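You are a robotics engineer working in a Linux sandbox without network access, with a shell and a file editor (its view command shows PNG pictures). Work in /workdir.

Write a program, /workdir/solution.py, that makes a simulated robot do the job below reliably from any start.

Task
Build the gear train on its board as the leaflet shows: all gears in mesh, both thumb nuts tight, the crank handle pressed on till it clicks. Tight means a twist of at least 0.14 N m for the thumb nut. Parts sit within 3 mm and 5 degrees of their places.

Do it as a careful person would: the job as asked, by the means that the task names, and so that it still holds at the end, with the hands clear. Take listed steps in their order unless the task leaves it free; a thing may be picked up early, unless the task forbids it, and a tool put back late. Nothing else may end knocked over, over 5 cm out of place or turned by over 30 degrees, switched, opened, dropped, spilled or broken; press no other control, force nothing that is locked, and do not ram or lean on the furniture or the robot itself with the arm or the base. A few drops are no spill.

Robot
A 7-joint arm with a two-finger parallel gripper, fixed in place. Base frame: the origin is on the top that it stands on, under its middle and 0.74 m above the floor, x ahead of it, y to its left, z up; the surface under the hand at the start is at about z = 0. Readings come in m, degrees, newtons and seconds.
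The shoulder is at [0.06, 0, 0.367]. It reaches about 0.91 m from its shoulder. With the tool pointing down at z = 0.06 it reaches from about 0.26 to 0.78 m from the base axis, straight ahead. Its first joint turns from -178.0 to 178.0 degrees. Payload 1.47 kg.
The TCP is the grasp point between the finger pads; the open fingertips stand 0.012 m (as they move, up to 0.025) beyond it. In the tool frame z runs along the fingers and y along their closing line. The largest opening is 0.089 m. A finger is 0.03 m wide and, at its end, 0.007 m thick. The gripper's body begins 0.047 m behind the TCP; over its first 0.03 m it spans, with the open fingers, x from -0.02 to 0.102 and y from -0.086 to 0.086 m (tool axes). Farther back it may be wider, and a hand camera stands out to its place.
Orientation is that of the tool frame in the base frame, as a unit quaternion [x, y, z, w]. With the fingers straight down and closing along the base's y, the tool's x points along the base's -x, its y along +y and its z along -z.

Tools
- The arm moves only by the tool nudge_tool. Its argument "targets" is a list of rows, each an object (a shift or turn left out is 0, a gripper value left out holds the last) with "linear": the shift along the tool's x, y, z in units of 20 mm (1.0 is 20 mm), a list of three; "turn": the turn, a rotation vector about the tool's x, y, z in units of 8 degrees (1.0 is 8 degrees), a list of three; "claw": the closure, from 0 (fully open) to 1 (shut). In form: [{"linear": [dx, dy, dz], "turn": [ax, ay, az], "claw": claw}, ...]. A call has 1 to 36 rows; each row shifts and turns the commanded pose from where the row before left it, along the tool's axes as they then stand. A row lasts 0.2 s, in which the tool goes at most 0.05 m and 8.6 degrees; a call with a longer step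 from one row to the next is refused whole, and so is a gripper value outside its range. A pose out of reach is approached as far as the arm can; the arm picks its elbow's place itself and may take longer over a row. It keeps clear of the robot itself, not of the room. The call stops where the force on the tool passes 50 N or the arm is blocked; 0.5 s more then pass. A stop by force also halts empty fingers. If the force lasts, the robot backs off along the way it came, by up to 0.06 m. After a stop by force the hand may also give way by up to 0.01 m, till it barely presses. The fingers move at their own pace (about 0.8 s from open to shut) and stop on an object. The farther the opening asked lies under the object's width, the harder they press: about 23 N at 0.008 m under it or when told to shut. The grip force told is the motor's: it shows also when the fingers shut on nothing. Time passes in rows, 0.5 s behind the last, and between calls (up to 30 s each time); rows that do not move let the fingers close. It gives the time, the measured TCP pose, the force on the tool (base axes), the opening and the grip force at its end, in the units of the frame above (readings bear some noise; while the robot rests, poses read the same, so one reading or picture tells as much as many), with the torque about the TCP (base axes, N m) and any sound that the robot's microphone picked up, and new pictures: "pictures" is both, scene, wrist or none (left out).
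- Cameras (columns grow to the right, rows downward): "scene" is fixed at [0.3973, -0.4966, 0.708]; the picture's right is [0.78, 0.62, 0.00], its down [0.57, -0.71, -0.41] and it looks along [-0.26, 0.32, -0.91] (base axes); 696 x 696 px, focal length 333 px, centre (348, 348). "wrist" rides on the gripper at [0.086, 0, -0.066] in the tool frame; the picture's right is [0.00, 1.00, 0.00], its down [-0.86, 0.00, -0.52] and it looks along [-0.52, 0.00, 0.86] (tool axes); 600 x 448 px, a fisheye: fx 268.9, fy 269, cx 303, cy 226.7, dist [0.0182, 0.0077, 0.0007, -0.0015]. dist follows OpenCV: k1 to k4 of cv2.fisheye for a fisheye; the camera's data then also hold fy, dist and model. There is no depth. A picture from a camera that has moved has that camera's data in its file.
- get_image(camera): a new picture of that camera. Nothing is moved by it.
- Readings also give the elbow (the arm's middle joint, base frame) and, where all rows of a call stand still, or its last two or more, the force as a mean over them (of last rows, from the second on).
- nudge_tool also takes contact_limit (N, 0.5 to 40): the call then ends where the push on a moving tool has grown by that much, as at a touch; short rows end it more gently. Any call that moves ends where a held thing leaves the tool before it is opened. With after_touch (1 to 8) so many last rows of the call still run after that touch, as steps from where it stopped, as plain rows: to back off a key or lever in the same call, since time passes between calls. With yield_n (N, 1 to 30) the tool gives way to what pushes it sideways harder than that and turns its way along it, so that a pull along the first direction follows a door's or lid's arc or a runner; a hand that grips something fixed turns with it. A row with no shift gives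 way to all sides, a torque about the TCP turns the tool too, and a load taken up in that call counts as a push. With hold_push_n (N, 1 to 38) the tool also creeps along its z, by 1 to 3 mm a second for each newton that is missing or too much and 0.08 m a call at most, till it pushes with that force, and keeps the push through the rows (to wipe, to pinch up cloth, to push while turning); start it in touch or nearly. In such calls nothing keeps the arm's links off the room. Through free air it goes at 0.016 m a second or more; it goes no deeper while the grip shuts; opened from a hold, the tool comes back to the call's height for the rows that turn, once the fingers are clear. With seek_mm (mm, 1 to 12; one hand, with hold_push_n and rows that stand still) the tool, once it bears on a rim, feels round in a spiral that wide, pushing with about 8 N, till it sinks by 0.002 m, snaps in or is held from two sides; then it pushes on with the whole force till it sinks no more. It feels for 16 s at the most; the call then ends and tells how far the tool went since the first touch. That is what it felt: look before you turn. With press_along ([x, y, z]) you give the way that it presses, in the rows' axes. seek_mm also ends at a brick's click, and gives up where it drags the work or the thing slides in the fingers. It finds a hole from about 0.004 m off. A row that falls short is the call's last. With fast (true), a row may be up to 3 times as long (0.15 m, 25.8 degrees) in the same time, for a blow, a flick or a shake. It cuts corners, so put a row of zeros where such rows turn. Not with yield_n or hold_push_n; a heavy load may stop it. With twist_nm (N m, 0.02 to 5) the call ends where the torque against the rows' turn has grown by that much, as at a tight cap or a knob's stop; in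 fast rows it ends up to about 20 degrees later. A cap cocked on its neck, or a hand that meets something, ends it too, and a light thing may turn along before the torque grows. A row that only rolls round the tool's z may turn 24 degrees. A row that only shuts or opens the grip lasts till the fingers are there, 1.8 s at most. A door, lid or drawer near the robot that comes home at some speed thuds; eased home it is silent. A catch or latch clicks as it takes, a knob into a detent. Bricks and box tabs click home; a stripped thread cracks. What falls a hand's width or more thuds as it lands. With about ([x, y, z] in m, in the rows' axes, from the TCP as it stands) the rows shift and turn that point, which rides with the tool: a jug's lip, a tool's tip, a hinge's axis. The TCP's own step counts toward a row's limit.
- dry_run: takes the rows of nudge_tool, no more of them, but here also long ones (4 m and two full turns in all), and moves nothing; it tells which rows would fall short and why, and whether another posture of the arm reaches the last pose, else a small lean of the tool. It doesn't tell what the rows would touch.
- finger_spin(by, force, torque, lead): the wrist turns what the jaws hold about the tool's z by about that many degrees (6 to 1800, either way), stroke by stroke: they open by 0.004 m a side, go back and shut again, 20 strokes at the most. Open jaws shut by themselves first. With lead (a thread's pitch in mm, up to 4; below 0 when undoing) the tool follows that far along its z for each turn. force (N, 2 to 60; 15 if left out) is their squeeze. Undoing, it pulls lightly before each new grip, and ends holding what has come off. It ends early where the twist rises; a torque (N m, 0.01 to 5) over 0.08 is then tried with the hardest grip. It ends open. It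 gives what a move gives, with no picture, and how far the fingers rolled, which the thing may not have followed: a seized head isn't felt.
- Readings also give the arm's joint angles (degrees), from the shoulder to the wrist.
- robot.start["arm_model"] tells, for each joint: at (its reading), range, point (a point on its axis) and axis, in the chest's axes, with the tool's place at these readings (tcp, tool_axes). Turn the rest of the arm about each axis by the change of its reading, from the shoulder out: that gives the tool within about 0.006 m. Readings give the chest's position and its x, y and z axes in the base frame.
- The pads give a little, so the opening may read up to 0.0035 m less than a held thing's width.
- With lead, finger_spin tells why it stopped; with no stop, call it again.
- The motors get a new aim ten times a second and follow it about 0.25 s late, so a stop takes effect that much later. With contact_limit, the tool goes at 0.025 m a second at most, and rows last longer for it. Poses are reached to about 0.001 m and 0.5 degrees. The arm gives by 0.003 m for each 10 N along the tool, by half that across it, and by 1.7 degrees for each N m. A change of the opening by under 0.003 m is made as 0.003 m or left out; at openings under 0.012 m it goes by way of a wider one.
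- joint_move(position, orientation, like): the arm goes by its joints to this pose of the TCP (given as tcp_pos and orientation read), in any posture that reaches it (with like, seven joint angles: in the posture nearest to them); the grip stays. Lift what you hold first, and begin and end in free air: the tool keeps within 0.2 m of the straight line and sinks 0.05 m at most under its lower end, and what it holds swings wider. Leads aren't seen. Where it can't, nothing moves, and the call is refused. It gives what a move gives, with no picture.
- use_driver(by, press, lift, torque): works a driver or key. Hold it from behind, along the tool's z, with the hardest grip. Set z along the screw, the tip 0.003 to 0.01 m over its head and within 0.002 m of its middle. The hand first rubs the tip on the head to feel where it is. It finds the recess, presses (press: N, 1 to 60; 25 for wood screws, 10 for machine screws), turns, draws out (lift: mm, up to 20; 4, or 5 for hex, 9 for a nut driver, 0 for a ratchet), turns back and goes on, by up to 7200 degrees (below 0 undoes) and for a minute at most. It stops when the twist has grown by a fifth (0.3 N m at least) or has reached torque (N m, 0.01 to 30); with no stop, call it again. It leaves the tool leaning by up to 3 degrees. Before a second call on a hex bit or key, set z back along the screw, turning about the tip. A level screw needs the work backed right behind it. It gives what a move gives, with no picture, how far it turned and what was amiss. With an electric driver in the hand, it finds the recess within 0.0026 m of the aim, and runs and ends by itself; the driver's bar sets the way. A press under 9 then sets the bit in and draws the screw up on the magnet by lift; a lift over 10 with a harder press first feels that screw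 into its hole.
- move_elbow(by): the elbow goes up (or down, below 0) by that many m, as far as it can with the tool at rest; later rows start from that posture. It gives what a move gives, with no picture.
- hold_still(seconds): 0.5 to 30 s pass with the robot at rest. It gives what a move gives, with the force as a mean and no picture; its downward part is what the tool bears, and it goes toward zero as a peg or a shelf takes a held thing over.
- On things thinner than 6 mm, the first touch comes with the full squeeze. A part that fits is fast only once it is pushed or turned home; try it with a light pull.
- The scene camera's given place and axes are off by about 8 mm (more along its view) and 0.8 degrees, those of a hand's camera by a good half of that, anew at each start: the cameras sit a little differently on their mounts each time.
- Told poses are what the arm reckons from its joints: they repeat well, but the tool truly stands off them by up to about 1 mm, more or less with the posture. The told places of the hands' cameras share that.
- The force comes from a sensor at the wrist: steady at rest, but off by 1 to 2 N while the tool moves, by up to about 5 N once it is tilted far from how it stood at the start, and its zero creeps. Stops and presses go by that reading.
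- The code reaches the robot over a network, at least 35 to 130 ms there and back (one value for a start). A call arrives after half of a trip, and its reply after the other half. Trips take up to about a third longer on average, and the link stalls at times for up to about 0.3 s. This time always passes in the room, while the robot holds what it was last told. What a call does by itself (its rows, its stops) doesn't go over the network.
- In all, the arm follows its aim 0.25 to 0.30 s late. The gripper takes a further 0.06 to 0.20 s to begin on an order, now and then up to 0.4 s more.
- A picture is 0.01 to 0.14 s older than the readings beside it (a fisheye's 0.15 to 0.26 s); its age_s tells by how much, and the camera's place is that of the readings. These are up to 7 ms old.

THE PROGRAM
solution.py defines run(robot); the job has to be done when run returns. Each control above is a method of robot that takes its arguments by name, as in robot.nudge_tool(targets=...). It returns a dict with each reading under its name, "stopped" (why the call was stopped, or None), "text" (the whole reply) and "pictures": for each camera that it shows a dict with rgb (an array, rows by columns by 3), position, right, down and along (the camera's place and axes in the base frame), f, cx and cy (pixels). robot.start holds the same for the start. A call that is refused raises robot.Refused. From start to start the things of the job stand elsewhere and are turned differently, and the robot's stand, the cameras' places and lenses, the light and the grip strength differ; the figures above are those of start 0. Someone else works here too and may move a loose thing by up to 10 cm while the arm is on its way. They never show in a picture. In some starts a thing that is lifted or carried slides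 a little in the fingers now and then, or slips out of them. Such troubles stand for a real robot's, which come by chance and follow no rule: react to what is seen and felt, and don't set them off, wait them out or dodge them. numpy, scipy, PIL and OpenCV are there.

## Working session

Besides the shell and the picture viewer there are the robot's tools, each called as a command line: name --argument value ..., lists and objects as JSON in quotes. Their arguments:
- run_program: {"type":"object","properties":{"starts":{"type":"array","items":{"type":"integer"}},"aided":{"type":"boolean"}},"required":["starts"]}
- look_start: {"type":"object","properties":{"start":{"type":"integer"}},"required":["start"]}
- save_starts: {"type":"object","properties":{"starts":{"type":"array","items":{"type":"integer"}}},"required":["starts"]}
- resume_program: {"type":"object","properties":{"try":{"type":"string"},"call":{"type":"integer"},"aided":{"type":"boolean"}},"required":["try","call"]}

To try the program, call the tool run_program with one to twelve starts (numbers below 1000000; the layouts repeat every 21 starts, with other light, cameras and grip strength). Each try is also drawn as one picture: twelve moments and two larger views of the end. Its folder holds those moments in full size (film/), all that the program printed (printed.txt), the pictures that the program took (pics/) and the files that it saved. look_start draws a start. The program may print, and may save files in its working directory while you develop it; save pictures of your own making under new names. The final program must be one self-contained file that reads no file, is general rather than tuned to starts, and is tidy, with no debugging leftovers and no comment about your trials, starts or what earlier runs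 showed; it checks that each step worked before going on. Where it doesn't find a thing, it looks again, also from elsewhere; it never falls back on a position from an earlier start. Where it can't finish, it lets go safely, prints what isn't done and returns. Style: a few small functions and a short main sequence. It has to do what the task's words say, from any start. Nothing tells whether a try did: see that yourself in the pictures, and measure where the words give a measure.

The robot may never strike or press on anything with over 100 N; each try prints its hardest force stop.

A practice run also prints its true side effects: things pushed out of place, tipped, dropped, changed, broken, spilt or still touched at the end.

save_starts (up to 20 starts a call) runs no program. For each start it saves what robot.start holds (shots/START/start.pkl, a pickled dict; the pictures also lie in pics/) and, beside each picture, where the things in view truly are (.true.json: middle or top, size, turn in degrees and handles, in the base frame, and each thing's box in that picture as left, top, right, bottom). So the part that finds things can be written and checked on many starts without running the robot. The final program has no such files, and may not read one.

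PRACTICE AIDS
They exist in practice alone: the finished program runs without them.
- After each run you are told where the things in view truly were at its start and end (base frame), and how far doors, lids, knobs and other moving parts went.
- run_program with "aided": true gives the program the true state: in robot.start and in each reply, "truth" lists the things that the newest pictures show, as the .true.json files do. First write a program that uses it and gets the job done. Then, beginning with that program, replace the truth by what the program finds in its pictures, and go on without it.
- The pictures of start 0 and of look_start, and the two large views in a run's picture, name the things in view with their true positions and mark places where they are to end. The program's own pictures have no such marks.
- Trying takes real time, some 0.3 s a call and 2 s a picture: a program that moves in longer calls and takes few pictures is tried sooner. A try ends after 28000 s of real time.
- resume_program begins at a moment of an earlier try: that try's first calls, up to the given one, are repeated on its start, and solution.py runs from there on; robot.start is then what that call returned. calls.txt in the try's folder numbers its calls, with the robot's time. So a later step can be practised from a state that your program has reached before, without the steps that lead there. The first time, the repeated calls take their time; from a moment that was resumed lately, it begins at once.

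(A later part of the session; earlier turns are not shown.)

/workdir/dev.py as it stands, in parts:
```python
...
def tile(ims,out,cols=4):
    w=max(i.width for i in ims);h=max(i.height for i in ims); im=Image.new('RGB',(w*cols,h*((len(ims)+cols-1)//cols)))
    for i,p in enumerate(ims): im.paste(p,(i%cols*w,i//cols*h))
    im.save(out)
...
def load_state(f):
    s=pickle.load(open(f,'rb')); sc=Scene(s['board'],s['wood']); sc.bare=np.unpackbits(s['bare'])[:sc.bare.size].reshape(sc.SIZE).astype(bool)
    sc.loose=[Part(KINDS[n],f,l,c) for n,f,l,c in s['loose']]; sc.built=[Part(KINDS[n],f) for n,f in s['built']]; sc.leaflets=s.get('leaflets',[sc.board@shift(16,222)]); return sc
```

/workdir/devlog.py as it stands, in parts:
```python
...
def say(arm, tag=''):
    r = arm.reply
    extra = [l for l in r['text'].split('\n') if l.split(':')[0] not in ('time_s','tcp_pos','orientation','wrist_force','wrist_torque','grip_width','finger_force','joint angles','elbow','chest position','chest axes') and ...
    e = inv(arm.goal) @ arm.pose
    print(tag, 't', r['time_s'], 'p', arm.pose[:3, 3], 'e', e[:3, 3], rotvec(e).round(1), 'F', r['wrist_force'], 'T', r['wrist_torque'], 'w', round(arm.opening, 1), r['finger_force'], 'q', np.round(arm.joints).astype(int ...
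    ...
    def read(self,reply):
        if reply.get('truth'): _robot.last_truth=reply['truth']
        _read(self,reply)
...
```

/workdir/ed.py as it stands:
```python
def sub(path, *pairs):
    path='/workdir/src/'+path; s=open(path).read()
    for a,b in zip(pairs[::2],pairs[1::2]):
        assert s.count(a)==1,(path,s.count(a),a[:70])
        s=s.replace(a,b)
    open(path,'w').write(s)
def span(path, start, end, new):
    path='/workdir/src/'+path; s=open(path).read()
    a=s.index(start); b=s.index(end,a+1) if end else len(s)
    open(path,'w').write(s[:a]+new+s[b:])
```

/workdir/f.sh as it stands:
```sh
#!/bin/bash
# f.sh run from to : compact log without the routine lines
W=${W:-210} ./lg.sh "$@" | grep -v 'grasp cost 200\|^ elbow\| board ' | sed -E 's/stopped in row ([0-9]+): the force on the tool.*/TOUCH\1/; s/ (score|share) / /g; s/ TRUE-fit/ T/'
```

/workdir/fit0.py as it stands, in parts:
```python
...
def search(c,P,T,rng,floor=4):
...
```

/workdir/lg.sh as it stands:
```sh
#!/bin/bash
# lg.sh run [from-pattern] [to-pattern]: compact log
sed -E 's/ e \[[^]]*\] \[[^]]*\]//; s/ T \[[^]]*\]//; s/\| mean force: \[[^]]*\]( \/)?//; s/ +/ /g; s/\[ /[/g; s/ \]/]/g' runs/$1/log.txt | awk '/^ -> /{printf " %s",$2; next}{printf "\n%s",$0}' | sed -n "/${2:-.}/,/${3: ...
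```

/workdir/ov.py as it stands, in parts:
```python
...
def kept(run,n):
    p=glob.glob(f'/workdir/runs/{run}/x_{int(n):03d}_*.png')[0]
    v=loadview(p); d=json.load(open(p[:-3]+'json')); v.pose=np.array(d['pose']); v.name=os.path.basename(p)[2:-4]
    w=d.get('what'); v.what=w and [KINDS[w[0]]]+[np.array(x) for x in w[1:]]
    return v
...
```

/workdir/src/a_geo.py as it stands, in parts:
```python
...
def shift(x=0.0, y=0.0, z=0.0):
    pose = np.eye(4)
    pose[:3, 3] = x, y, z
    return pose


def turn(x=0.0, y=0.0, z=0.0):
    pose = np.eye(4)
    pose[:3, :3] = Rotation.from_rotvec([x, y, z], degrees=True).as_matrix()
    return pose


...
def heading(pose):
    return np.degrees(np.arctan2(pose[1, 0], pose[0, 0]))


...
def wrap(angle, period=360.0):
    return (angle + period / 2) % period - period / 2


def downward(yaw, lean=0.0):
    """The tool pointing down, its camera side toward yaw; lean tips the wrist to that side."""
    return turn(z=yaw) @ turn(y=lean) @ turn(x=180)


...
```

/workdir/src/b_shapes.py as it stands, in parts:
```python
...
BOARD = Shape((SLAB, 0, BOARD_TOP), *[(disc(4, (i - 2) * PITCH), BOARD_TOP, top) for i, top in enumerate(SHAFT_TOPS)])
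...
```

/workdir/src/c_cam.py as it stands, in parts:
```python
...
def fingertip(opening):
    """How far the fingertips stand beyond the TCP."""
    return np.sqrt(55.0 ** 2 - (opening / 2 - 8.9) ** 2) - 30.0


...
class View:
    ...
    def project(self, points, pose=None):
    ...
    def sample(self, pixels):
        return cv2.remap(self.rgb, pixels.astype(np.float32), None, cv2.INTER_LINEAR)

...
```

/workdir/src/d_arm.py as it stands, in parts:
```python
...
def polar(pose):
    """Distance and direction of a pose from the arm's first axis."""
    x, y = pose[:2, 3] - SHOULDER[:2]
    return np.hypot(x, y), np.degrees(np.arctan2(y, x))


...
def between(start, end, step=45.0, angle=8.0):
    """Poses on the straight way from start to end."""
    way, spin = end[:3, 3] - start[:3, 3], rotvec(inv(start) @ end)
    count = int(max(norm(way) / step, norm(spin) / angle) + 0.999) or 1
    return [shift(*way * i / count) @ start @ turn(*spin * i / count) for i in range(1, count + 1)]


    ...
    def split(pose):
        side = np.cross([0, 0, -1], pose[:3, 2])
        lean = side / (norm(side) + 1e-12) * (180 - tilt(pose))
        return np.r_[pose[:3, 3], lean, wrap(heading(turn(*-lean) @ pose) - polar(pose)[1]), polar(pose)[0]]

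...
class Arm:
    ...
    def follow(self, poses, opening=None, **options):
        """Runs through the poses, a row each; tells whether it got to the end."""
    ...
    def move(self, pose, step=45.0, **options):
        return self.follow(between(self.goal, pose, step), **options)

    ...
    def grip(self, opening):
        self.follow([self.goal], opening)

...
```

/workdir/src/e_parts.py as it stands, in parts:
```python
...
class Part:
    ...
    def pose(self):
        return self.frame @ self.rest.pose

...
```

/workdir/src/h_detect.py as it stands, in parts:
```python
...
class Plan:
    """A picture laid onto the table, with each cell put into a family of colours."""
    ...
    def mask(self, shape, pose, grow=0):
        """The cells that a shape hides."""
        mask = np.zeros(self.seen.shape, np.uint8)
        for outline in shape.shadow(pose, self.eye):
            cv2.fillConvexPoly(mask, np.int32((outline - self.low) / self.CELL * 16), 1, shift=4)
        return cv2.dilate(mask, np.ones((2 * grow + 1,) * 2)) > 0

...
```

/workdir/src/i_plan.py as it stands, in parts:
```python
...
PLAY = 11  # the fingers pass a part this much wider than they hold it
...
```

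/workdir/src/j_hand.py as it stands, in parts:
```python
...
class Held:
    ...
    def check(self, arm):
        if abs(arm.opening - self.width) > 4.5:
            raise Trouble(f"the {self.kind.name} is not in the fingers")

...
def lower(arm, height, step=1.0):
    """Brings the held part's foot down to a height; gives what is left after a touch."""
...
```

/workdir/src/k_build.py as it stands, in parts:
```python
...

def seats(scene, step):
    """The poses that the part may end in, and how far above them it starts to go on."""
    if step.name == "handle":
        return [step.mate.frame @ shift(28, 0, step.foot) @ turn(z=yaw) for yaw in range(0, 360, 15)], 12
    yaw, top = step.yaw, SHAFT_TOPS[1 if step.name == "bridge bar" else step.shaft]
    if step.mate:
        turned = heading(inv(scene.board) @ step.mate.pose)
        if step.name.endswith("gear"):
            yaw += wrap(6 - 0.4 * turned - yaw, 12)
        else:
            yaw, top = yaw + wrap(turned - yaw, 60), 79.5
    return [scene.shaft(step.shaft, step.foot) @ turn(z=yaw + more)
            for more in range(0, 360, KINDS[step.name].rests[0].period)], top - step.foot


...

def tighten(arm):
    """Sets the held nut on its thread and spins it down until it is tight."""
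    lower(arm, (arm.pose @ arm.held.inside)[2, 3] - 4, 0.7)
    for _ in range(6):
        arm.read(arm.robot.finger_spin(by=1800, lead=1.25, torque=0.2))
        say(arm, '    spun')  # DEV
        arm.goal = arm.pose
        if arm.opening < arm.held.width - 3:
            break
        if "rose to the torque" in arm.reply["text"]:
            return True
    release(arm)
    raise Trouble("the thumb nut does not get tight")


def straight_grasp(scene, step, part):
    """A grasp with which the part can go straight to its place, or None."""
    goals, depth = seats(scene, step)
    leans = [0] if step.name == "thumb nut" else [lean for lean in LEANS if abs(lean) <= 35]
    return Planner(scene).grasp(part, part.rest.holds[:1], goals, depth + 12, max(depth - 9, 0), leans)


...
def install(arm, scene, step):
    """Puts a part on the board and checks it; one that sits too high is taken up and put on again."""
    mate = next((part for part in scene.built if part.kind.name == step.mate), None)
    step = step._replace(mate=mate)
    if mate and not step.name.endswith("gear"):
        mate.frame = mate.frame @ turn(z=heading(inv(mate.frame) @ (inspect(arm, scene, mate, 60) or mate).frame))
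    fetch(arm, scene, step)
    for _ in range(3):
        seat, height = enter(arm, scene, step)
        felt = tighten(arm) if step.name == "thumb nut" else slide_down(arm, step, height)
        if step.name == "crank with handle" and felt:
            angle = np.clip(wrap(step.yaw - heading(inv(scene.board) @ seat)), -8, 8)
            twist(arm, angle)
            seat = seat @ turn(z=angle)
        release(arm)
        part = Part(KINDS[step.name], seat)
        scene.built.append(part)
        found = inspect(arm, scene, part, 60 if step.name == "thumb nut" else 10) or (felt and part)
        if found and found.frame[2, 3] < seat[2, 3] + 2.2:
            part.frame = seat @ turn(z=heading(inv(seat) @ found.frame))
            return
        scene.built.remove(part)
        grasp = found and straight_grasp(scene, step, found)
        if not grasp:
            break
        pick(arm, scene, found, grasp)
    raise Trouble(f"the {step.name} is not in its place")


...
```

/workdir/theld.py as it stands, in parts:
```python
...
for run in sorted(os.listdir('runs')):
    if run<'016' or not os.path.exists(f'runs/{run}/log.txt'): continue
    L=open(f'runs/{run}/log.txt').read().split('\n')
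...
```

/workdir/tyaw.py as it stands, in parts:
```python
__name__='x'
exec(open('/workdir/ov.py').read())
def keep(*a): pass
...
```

```bash
cd /workdir && sed -E 's/ +/ /g; s/\[ /[/g' runs/024_start9/log.txt | cut -c1-250
```

```text
start t 629.9 p [259.1 -46.9 112.9] e [-0. 0. 0.] [-0. -0. 0.] F [1.5, -0.3, -0.5] T [-0.02, -0.05, -0.02] w 25.9 27.7 q [6, -22, -32, 180, -32, 21, 36] | stopped in row 5: the force on the tool changed by as much as was asked; the commanded pose now
roll -17.48605122487362
 TRUTH [('thumb nut', [0.26, -0.047, 0.091], 30.0, 0, [0.084, 0.098]), ('thumb nut', [0.519, -0.54, 0.007], -132.0, 0, [0.0, 0.014])]
stroke 0 t 637.2 p [259.5 -46.9 112.7] e [-0.14 -0.11 -0.7 ] [0. 0.2 0.2] F [4.5, 2.1, 0.2] T [0.06, 0.01, 0.02] w 25.9 28.4 q [2, -21, -27, 181, -28, 20, 95] | 
 TRUTH [('thumb nut', [0.26, -0.047, 0.091], -90.0, 0, [0.084, 0.098]), ('thumb nut', [0.519, -0.54, 0.007], -132.0, 0, [0.0, 0.014])]
stroke 1 t 646.1 p [259.6 -46.4 111.3] e [-0.64 -0.2 0.28] [0. 0.2 0.1] F [4.2, 2.9, -0.1] T [0.09, 0.09, 0.02] w 25.9 28.2 q [3, -20, -28, 181, -30, 20, 96] | 
stroke 2 t 652.8 p [259.4 -46.7 111.5] e [-0.34 -0. -0.34] [0.1 0.1 0.2] F [4.9, 2.0, 0.1] T [0.02, -0.01, 0.03] w 25.9 28.6 q [1, -20, -26, 181, -27, 19, 94] | 
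stroke 3 t 660.2 p [259.5 -46.7 111.1] e [-0.34 -0.1 -0.36] [0. 0.2 0.2] F [4.2, 1.7, 0.0] T [0.09, 0.05, 0.03] w 25.9 27.9 q [3, -20, -28, 181, -29, 20, 95] | 
 TRUTH [('thumb nut', [0.26, -0.047, 0.09], -91.0, 0, [0.083, 0.097]), ('thumb nut', [0.519, -0.54, 0.007], -132.0, 0, [0.0, 0.014])]
stroke 4 t 667.9 p [259.5 -46.2 110.5] e [-0.84 -0.1 -0.18] [0.2 -0.1 0.2] F [5.2, 2.5, 0.1] T [0.09, 0.06, 0.01] w 25.9 28.0 q [2, -20, -26, 181, -27, 19, 94] | 
stroke 5 t 675.0 p [259.4 -46.7 110.2] e [-0.34 -0. -0.3 ] [-0. -0. 0.2] F [2.9, -1.5, 0.0] T [0.03, 0.02, 0.03] w 25.9 28.1 q [3, -20, -28, 181, -29, 19, 95] | 
stroke 6 t 681.8 p [259.4 -46.4 109.4] e [-0.64 0. 0.08] [0.2 -0. 0.2] F [4.7, 2.6, 0.0] T [0.07, 0.03, 0.02] w 25.9 28.1 q [2, -20, -26, 181, -28, 18, 94] | 
 TRUTH [('thumb nut', [0.26, -0.047, 0.089], -91.0, 0, [0.081, 0.096]), ('thumb nut', [0.519, -0.54, 0.007], -132.0, 0, [0.0, 0.014])]
stroke 7 t 690.7 p [259.4 -46.2 109.1] e [-0.84 0. -0.04] [0.1 -0.1 0.1] F [4.0, 2.3, 0.0] T [0.1, -0.01, -0.02] w 25.9 27.7 q [2, -19, -26, 181, -27, 18, 94] | 
stroke 8 t 698.1 p [259.5 -46.6 108.7] e [-0.44 -0.1 -0.06] [-0. -0. 0.1] F [5.0, 1.5, -0.1] T [0.07, 0.07, 0.03] w 25.9 27.2 q [1, -19, -25, 181, -26, 18, 93] | 
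stroke 9 t 705.0 p [259.5 -46.5 108.6] e [-0.54 -0.1 -0.38] [0.1 0.1 0.1] F [4.4, 1.7, 0.0] T [0.09, -0.01, 0.02] w 25.9 27.9 q [2, -19, -27, 181, -28, 18, 95] | 
 TRUTH [('thumb nut', [0.26, -0.047, 0.087], -91.0, 0, [0.08, 0.094]), ('thumb nut', [0.519, -0.54, 0.007], -132.0, 0, [0.0, 0.014])]
stroke 10 t 713.4 p [259.2 -46.4 108.1] e [-0.64 0.2 -0.3 ] [0.2 -0. 0.1] F [4.3, 1.4, 0.0] T [0.12, 0.02, 0.03] w 25.9 28.3 q [2, -19, -26, 181, -28, 18, 94] | 
stroke 11 t 720.5 p [259.5 -46.3 107.8] e [-0.74 -0.1 -0.42] [0. 0.2 0.1] F [4.8, 1.8, -0.1] T [0.08, 0.07, 0.04] w 25.9 28.3 q [2, -19, -26, 181, -28, 18, 94] | 
stroke 12 t 727.9 p [259.6 -46.2 107. ] e [-0.84 -0.2 -0.04] [0.2 -0. 0.5] F [4.6, 3.1, 0.0] T [0.03, 0.04, 0.02] w 25.9 27.6 q [1, -18, -25, 181, -27, 17, 94] | 
 TRUTH [('thumb nut', [0.26, -0.047, 0.086], -91.0, 0, [0.079, 0.093]), ('thumb nut', [0.519, -0.54, 0.007], -132.0, 0, [0.0, 0.014])]
stroke 13 t 737.1 p [259.4 -46.4 107.2] e [-0.64 0. -0.66] [0.2 -0. 0.2] F [5.4, 2.5, -0.4] T [0.05, 0.1, 0.03] w 25.9 28.0 q [1, -18, -25, 181, -26, 17, 93] | 
stroke 14 t 749.7 p [259.1 -46.5 106.3] e [-0.53 0.3 -0.18] [0.4 -0.1 0.1] F [5.8, 2.8, -0.3] T [0.08, -0.04, 0.02] w 25.9 27.9 q [1, -18, -25, 181, -27, 16, 93] | 
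stroke 15 t 763.0 p [259.4 -46.3 106.4] e [-0.74 0. -0.7 ] [0.2 -0. -0.3] F [5.5, 2.0, 0.0] T [0.04, 0.0, 0.02] w 25.9 27.8 q [1, -18, -24, 181, -26, 17, 93] | 
 TRUTH [('thumb nut', [0.26, -0.047, 0.085], -90.0, 0, [0.078, 0.092]), ('thumb nut', [0.519, -0.54, 0.007], -132.0, 0, [0.0, 0.014])]
stroke 16 t 778.1 p [259.5 -46.5 105.5] e [-0.54 -0.1 -0.22] [0.1 -0.1 -0.1] F [4.3, 1.1, 0.1] T [0.04, 0.04, 0.01] w 25.9 27.6 q [0, -18, -24, 181, -25, 16, 93] | 
stroke 17 t 790.6 p [259.2 -46. 105.2] e [0. 0. 0.] [-0. 0. -0.] F [1.0, -0.3, -0.2] T [0.09, 0.05, -0.1] w 25.9 28.0 q [2, -17, -25, 181, -27, 17, 73] | stopped in row 26: the torque grew by the amount asked; the commanded pose is now the measured o
 slow t 791.8 p [259.2 -46. 105.2] e [0. -0. -0.] [0. -0. -0.] F [0.5, -0.7, -0.3] T [0.05, 0.01, -0.03] w 25.9 27.7 q [2, -17, -25, 181, -27, 17, 74] | stopped in row 3: the torque grew by the amount asked; the commanded pose is now the measured one
 slow t 793.0 p [259.2 -46. 105.2] e [0. -0. 0.] [-0. -0. 0.] F [-2.2, -0.5, 5.7] T [0.07, 0.07, 0.01] w 25.9 27.5 q [1, -17, -25, 181, -27, 17, 74] | stopped in row 3: the torque grew by the amount asked; the commanded pose is now the measured one
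 slow t 794.2 p [259.2 -45.9 105.2] e [-0. -0. 0.] [-0. -0. -0.] F [1.1, -0.9, -0.3] T [0.06, -0.03, 0.01] w 25.9 28.0 q [1, -17, -25, 181, -27, 17, 74] | stopped in row 3: the torque grew by the amount asked; the commanded pose is now the measured o
 slow t 795.3 p [259.2 -45.9 105.2] e [0. -0. 0.] [-0. -0. 0.] F [-2.9, -0.5, 6.8] T [0.06, 0.05, 0.0] w 25.9 27.9 q [1, -17, -25, 181, -27, 16, 75] | stopped in row 3: the torque grew by the amount asked; the commanded pose is now the measured one
 TRUTH [('thumb nut', [0.26, -0.047, 0.084], 49.0, 0, [0.077, 0.091]), ('thumb nut', [0.519, -0.54, 0.007], -132.0, 0, [0.0, 0.014])]
```

```bash
cd /workdir
python - <<'EOF'
import sys; sys.path.insert(0,'/workdir')
from ed import *
span('k_build.py', "def tighten(arm):", "def straight_grasp(", '''def wind(arm, angle, step):
    """Turns the tool clockwise; tells whether the twist rose to the tightening torque."""
    arm.follow(between(arm.goal, arm.goal @ turn(z=angle), angle=step), twist_nm=TORQUE)
    return "torque" in str(arm.reply["stopped"])


def tighten(arm, seat):
    """Sets the held nut on its thread and turns it down, a third of a turn at a time; tells whether it got tight."""
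    held = arm.held
    lower(arm, (arm.pose @ held.inside)[2, 3] - 4, 0.7)
    axis, azimuth = (arm.pose @ held.inside)[:2, 3], polar(arm.pose)[1]
    heights = (arm.pose[2, 3] - 0.7 - LEAD / 3 * np.arange(24)).clip(seat[2, 3] + 2.5 + fingertip(held.width))
    for stroke, height in enumerate(heights):
        arm.grip(held.width + PLAY)
        arm.move(shift(*axis, height) @ downward(azimuth + 60 + wrap(heading(arm.pose) - azimuth, 60)))
        arm.grip(0)
        held.check(arm)
        if wind(arm, 120, 8 if stroke < 15 else 2) and wind(arm, 10, 0.5):
            say(arm, '    tight after %d' % stroke)  # DEV
            return True
    return False


''')
sub('k_build.py', "tighten(arm) if", "tighten(arm, seat) if", '''

def seats(scene, step):''', '''
LEAD, TORQUE = 1.25, 0.2  # the thumb nuts' pitch, and the twist in N m that they are tightened to


def seats(scene, step):''')
EOF
for r in 4 5 13 17 11; do echo == $r;  W=200 ./f.sh 023_start$r | grep -B3 -A1 Setback | grep -v 'STEP\|^--' | sed -E 's/F \[[^]]*\]//'; done
```

```text
== 4
 located short spacer 0 0.75 0.83 [279.88 -397.14 5.62] 0.0 x_023_near
 grasp cost 2 (0, -29, 20)
 gripped t 146.5 p [279.3 -396.9 26.]  w 0.0 19.5 q [-52, 34, -7, 130, 15, 17, 18] 
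Setback: the short spacer is not in the fingers
 t 147.7 p [279.5 -397.4 37.9]  w 0.0 19.6 q [-51, 32, -8, 130, 14, 18, 19] | 
 located output gear 0 0.77 0.70 [400.39 32.46 12.] -21.4976829055546 x_047_near
 grasp cost 4 (0, -27, 15.5)
 gripped t 479.9 p [399.9 32.9 38.4]  w 15.6 24.3 q [10, 22, -2, 153, 13, 5, 17] 
Setback: the output gear is not in the fingers
 t 483.0 p [381. -8.8 126.8]  w 0.0 20.1 q [15, -2, -17, 160, -1, 22, 21] | stopped in row 6: the held thing left the tool; the commanded pose is now the measured one
 hole 0 0.85596746
 grasp cost 79 (50, -9, 17)
 gripped t 1089.5 p [129.1 -431. 30.8]  w 0.0 20.2 q [-109, 37, 26, 145, -165, 52, 161] 
Setback: the handle is not in the fingers
 t 1090.7 p [129.2 -430.1 41.4]  w 0.0 20.0 q [-109, 34, 26, 146, -165, 50, 161] | 
== 5
 located thumb nut 0 0.73 0.85 [267.54 -654.75 6.99] -9.542385737620071 x_061_near
 grasp cost 3 (0, 3, 25.5)
 gripped t 822.7 p [267.6 -654.6 27.9]  w 0.0 20.9 q [-65, 70, -14, 59, 17, 53, -11] 
Setback: the thumb nut is not in the fingers
 t 824.1 p [266.7 -655.3 40.6]  w 0.0 21.4 q [-65, 68, -14, 60, 16, 54, -10] | 
== 13
 grasp cost 72 (20, -4, 33.3)
 unwind [6.5 -9.5 21.9 166. 5.2 48.1 -3.7] False
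 cannot would fall short: row 8, 9, 10 (row 8: the arm would meet the robot's body; short by 0.014 m and 0.0 degrees; another posture of the arm reaches the last pose)
Setback: the way is barred
 t 358.8 p [279.4 -218.8 290.3]  w 88.9 0.0 q [-43, -30, -2, 151, -1, 59, 1] | 
 hole 0 0.53093624
 grasp cost 80 (25, 20, 17)
 gripped t 1074.2 p [404.7 -411.2 31.3]  w 0.0 22.3 q [-41, 58, -9, 79, 0, 68, -18] 
Setback: the handle is not in the fingers
 t 1075.4 p [403.8 -411.4 42.5]  w 0.0 22.6 q [-40, 56, -9, 80, 0, 68, -18] | 
== 17
 located long spacer 0 0.74 0.62 [346.61 -408.49 17.12] 0.0 x_030_near
 grasp cost 1 (0, -5, 20)
 gripped t 235.2 p [347. -408.3 43.4]  w 0.0 20.3 q [-40, 37, -14, 120, 20, 26, -9] 
Setback: the long spacer is not in the fingers
 t 236.4 p [345.9 -408.5 55.4]  w 0.0 19.8 q [-39, 36, -15, 120, 19, 27, -9] | 
 located pinion 0 0.77 0.41 [384.65 -119.64 28.96] -11.627138047489472 x_035_near
 grasp cost 8 (5, 9, 15.5)
 gripped t 304.2 p [384.9 -119.2 74.6]  w 18.1 27.9 q [-24, 15, 4, 150, -5, 21, -5] 
Setback: the pinion has slid in the fingers
 t 305.5 p [384. -120.3 88.6]  w 18.1 28.2 q [-25, 12, 4, 150, -4, 23, -5] | 
 located blue gear 0 0.71 0.69 [387.07 335.04 11.04] -18.93385583057085 x_039_near
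 grasp cost 4 (0, -20, 33.3)
 gripped t 375.4 p [387.3 335.2 36.1]  w 33.5 28.1 q [49, 34, -3, 127, 3, 19, 17] 
Setback: the blue gear is not in the fingers
 t 378.6 p [361.5 248.5 109.2]  w 0.0 20.7 q [45, 12, -5, 146, 4, 22, 20] | stopped in row 6: the held thing left the tool; the commanded pose is now the measured one
 located red gear 0 0.76 0.66 [117.88 -167.22 10.98] -23.952910059002548 x_044_near
 grasp cost 15 (10, -28, 33.3)
 gripped t 445.6 p [118. -167.5 38.1]  w 33.5 27.7 q [-60, 13, 0, 171, 58, 8, -19] 
Setback: the red gear is not in the fingers
 t 448.8 p [133.2 -184.1 148.6]  w 0.0 14.6 q [-61, -27, -14, 174, -4, 42, 26] | stopped in row 6: the held thing left the tool; the commanded pose is now the measured one
== 11
 located red gear 0 0.67 0.64 [193.06 114.22 10.96] -4.439597473433842 x_039_near
 grasp cost 16 (10, -30, 33.3)
 gripped t 372.1 p [194.8 113.9 38.8]  w 33.5 27.9 q [16, 12, 22, 176, 15, 1, 12] 
Setback: the way is barred
 t 374.2 p [194.6 115.4 52.9]  w 33.5 28.0 q [8, 6, 31, 177, 16, 7, 13] | stops so far: 1 / stopped in row 2: the arm was blocked (arm near the robot's body); the commanded pose is 
```

```bash
cd /workdir && ls runs/023_start16 | grep png | sed -n '38,48p' | tr '\n' ' '; ls runs/023_start19 | grep png | sed -n '34,44p' | tr '\n' ' '; cat ov.py devtruth.py
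```

```text
x_037_near.png x_038_held.png x_039_seat.png x_040_near.png x_041_held.png x_042_seat.png x_043_near.png x_044_held.png x_045_held.png x_046_seat.png x_047_near.png x_033_held.png x_034_seat.png x_035_near.png x_036_held.png x_037_seat.png x_038_near.png x_039_held.png x_040_seat.png x_041_near.png x_042_s.png x_043_near.png # ov.py run n1 n2 ... : overlays of kept pictures
exec(open('/workdir/dev.py').read())
def kept(run,n):
    p=glob.glob(f'/workdir/runs/{run}/x_{int(n):03d}_*.png')[0]
    v=loadview(p); d=json.load(open(p[:-3]+'json')); v.pose=np.array(d['pose']); v.name=os.path.basename(p)[2:-4]
    w=d.get('what'); v.what=w and [KINDS[w[0]]]+[np.array(x) for x in w[1:]]
    return v
if __name__=='__main__':
    ims=[]
    for n in sys.argv[2:]:
        v=kept(sys.argv[1],n)
        if not v.what: ims.append(Image.fromarray(v.lens['rgb']).resize((400,300))); continue
        sh=v.what[0].shape; c=v.project(apply(v.what[1],sh.middle))
        half=int(max(40,1.25*np.abs(v.project(apply(v.what[1],sh.rims[:,:3]))-c).max())); sc=max(1,round(180/half))
        ims.append(overlay(v,[],c,half,sc,v.name).resize((360,360)))
        for p in v.what[1:]: ims.append(overlay(v,[(sh,p)],c,half,sc,v.name).resize((360,360)))
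    tile(ims,'/workdir/v/a.png',int(os.environ.get('C',3)))


NAMES={'drive pinion':'pinion','hand crank':'crank','output pointer':'pointer','crank handle':'handle'}
def true_parts(things, colours=None):
    out=[]; k=0
    for t in things:
        n=NAMES.get(t['name'],t['name'])
        if n=='double gear': n=(colours or ['blue','red','green'])[k]+' gear'; k+=1
        if n not in KINDS: continue
        c=np.multiply(t['centre'],1000); K=KINDS[n]
        if t['tilt']>60 and len(K.rests)>1: out.append(Part(K,shift(c[0],c[1])@turn(z=t['yaw']),True))
        else: out.append(Part(K,shift(c[0],c[1],t['foot_top_z'][0]*1000)@turn(z=t['yaw'])@shift(-{'crank':11.5,'pointer':11.75}.get(n,0))))
    return out
```

```bash
cd /workdir && python - <<'EOF'
exec(open('/workdir/dev.py').read())
ims=[]
for run,ns in (('023_start16',(49,50,52)),('023_start19',(43,44,46))):
    L=sorted(glob.glob(f'runs/{run}/x_*.png'))
    print([os.path.basename(l)[2:-4] for l in L[40:56]])
    for n in ns: ims.append(Image.open(glob.glob(f'runs/{run}/x_{n:03d}_*.png')[0]))
tile(ims,'v/a.png',3)
EOF
for r in 4 5 17; do W=120 ./f.sh 023_start$r | grep -A4 'Setback.*\(spacer\|nut\) is not' | grep located; done
```

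```text
['041_held', '042_seat', '043_near', '044_held', '045_held', '046_seat', '047_near', '048_s', '049_near', '050_near', '051_near', '052_near', '053_near', '054_near', '055_near', '056_near']
['041_near', '042_s', '043_near', '044_near', '045_near', '046_near', '047_near', '048_near', '049_near', '050_near', '051_near', '052_near', '053_near', '054_near', '055_near', '056_near']
 located short spacer 0 0.84 0.84 [366.01 -402.41 5.63] 0.0 x_024_near
 located thumb nut 0 0.78 0.83 [231.34 -595.01 7.] -29.91082675883599 x_062_near
 located long spacer 0 0.81 0.70 [253.48 -414.6 17.13] 0.0 x_032_near
```

View /workdir/v/a.png

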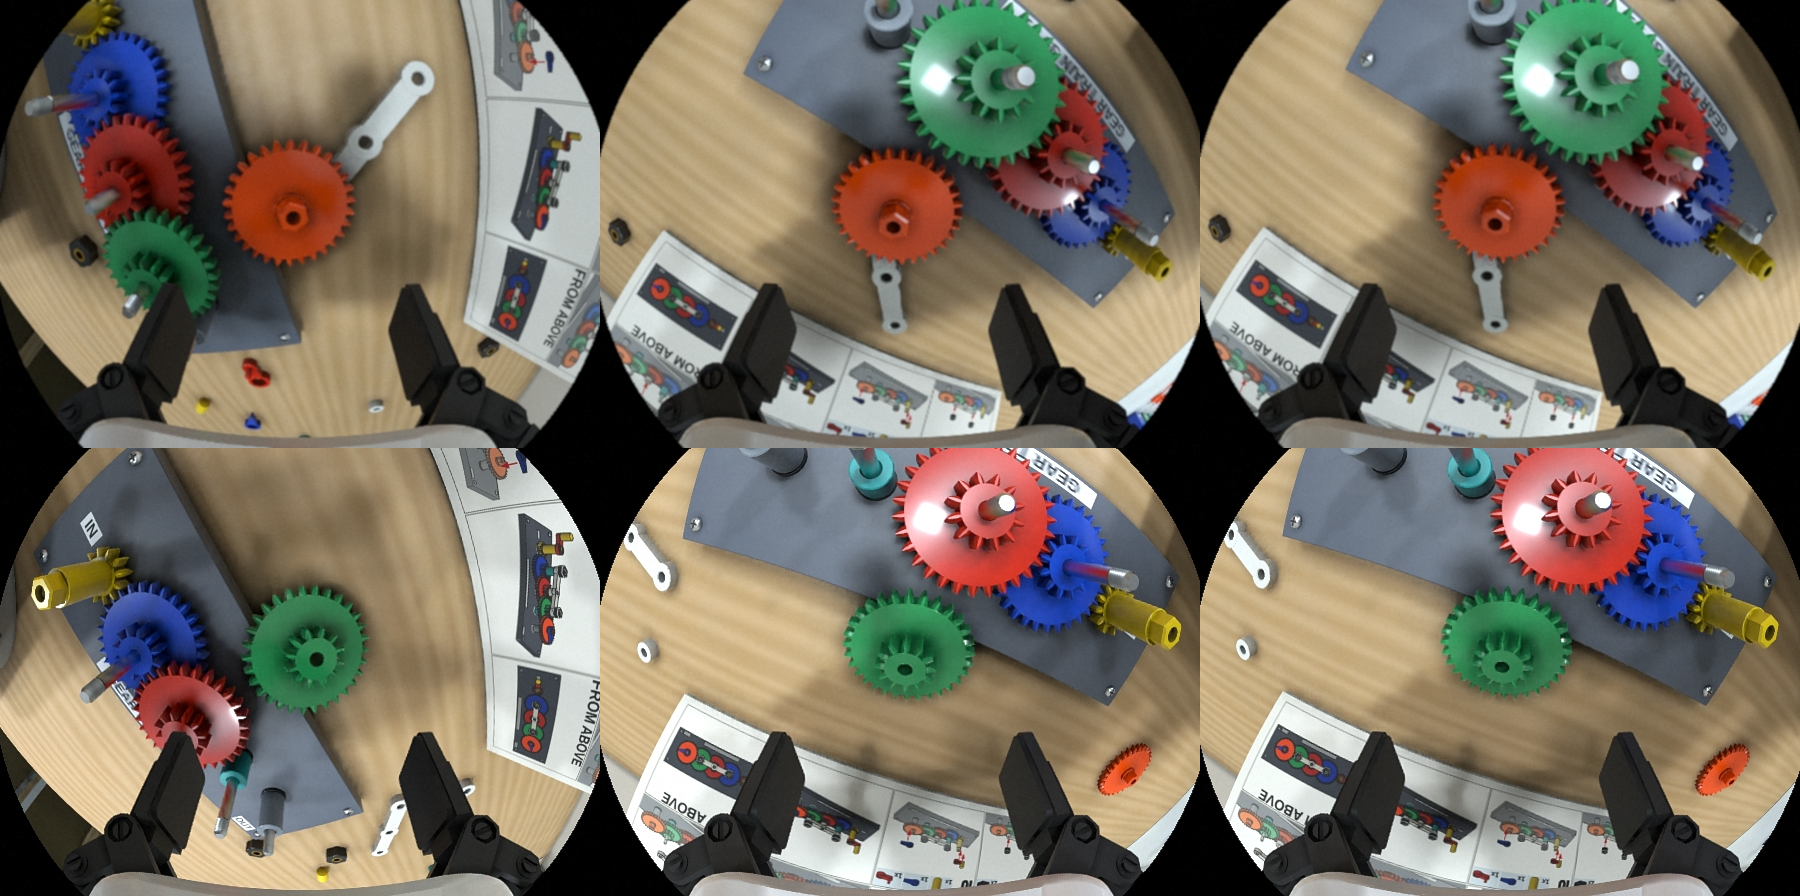

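```bash
cd /workdir && cat > /tmp/t1.py <<'EOF'
__name__='x'
exec(open('/workdir/ov.py').read())
ims=[]
for run,name in (('023_start4','thumb nut 3'),('023_start5','pinion 0'),('023_start17','thumb nut 3'),('023_start13','thumb nut 3'),('023_start11','pinion 0'),('023_start9','bridge bar 2')):
    L=open(f'runs/{run}/log.txt').read(); i=L.index('STEP '+name+' 0'); t=float(L[i:].split('\n')[0].split()[-1])
    import re
    n=re.findall(r'x_(\d+)_seat',L[:i])[-1]
    sc=load_state(f'runs/{run}/state_{int(t):04d}.pkl'); v=kept(run,n); p=Plan(sc,v)
    b=p.mask(BOARD,sc.board)&p.seen&(p.family==1)
    med=np.median(p.tints[b],0); print(run,'board',med,np.percentile(p.tints[b][:,2],[2,10,30,70,90,98])-med[2])
    col=v.sample(v.project(p.points)); c=np.argwhere(b).mean(0).astype(int); sl=np.s_[max(c[0]-140,0):c[0]+140,max(c[1]-100,0):c[1]+100]
    d=p.tints[...,2]-med[2]; o=np.zeros_like(col); o[p.family==1]=(90,90,90); o[(p.family==1)&(d>0.3)]=(0,200,200); o[(p.family==1)&(d>0.6)]=255; o[(p.family==1)&(d<-0.5)]=(120,0,0); o[(p.family==1)&(d<-0.85)]=(255,0,0); o[p.family==0]=(0,60,0); o[~p.seen]=0
    ims+= [Image.fromarray(np.uint8(x[sl])).resize((300,420)) for x in (col,o)]
tile(ims,'v/a.png',6)
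EOF
python /tmp/t1.py
```

```text
023_start4 board [-0.19  0.32 -0.31] [-0.42 -0.23 -0.08  0.2   0.62  1.1 ]
023_start5 board [-0.21  0.34 -0.42] [-0.78 -0.55 -0.21  0.18  0.41  0.7 ]
023_start17 board [-0.19  0.33 -0.26] [-0.43 -0.23 -0.12  0.19  0.6   1.18]
023_start13 board [-0.19  0.31 -0.26] [-0.41 -0.31 -0.14  0.18  0.66  1.13]
023_start11 board [-0.2   0.34 -0.42] [-0.71 -0.45 -0.19  0.13  0.39  0.62]
023_start9 board [-0.21  0.34 -0.21] [-0.35 -0.22 -0.09  0.15  0.51  0.72]
```

View /workdir/v/a.png

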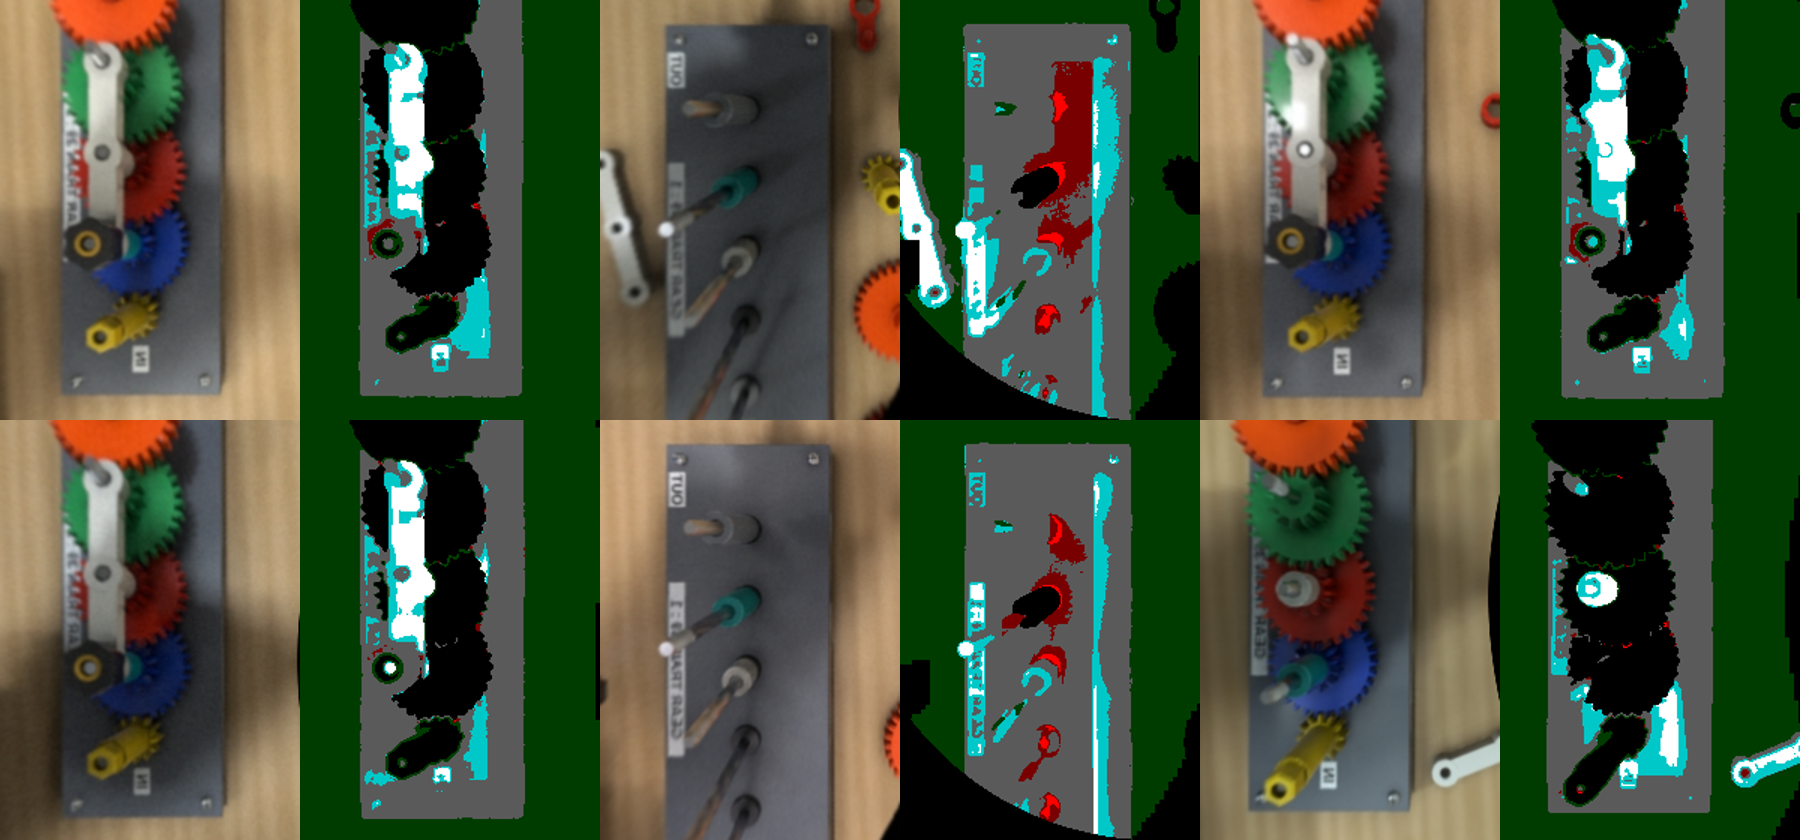

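```bash
cd /workdir && python - <<'EOF'
s=open('/tmp/t1.py').read()
a=s.index("    d=p.tints"); b=s.index("    ims+=")
s=s[:a]+"""    w=np.log((col[...,2]+2)/(col[...,0]+2)); w=cv2.GaussianBlur(w,(0,0),1); d=w-np.median(w[b]); o=np.dstack([np.clip(-d*1000,0,255)]*3); o[p.family!=1]=(0,60,0); o[~p.seen]=0
"""+s[b:]
exec(s)
EOF
```

```text
023_start4 board [-0.19  0.32 -0.31] [-0.42 -0.23 -0.08  0.2   0.62  1.1 ]
023_start5 board [-0.21  0.34 -0.42] [-0.78 -0.55 -0.21  0.18  0.41  0.7 ]
023_start17 board [-0.19  0.33 -0.26] [-0.43 -0.23 -0.12  0.19  0.6   1.18]
023_start13 board [-0.19  0.31 -0.26] [-0.41 -0.31 -0.14  0.18  0.66  1.13]
023_start11 board [-0.2   0.34 -0.42] [-0.71 -0.45 -0.19  0.13  0.39  0.62]
023_start9 board [-0.21  0.34 -0.21] [-0.35 -0.22 -0.09  0.15  0.51  0.72]
```

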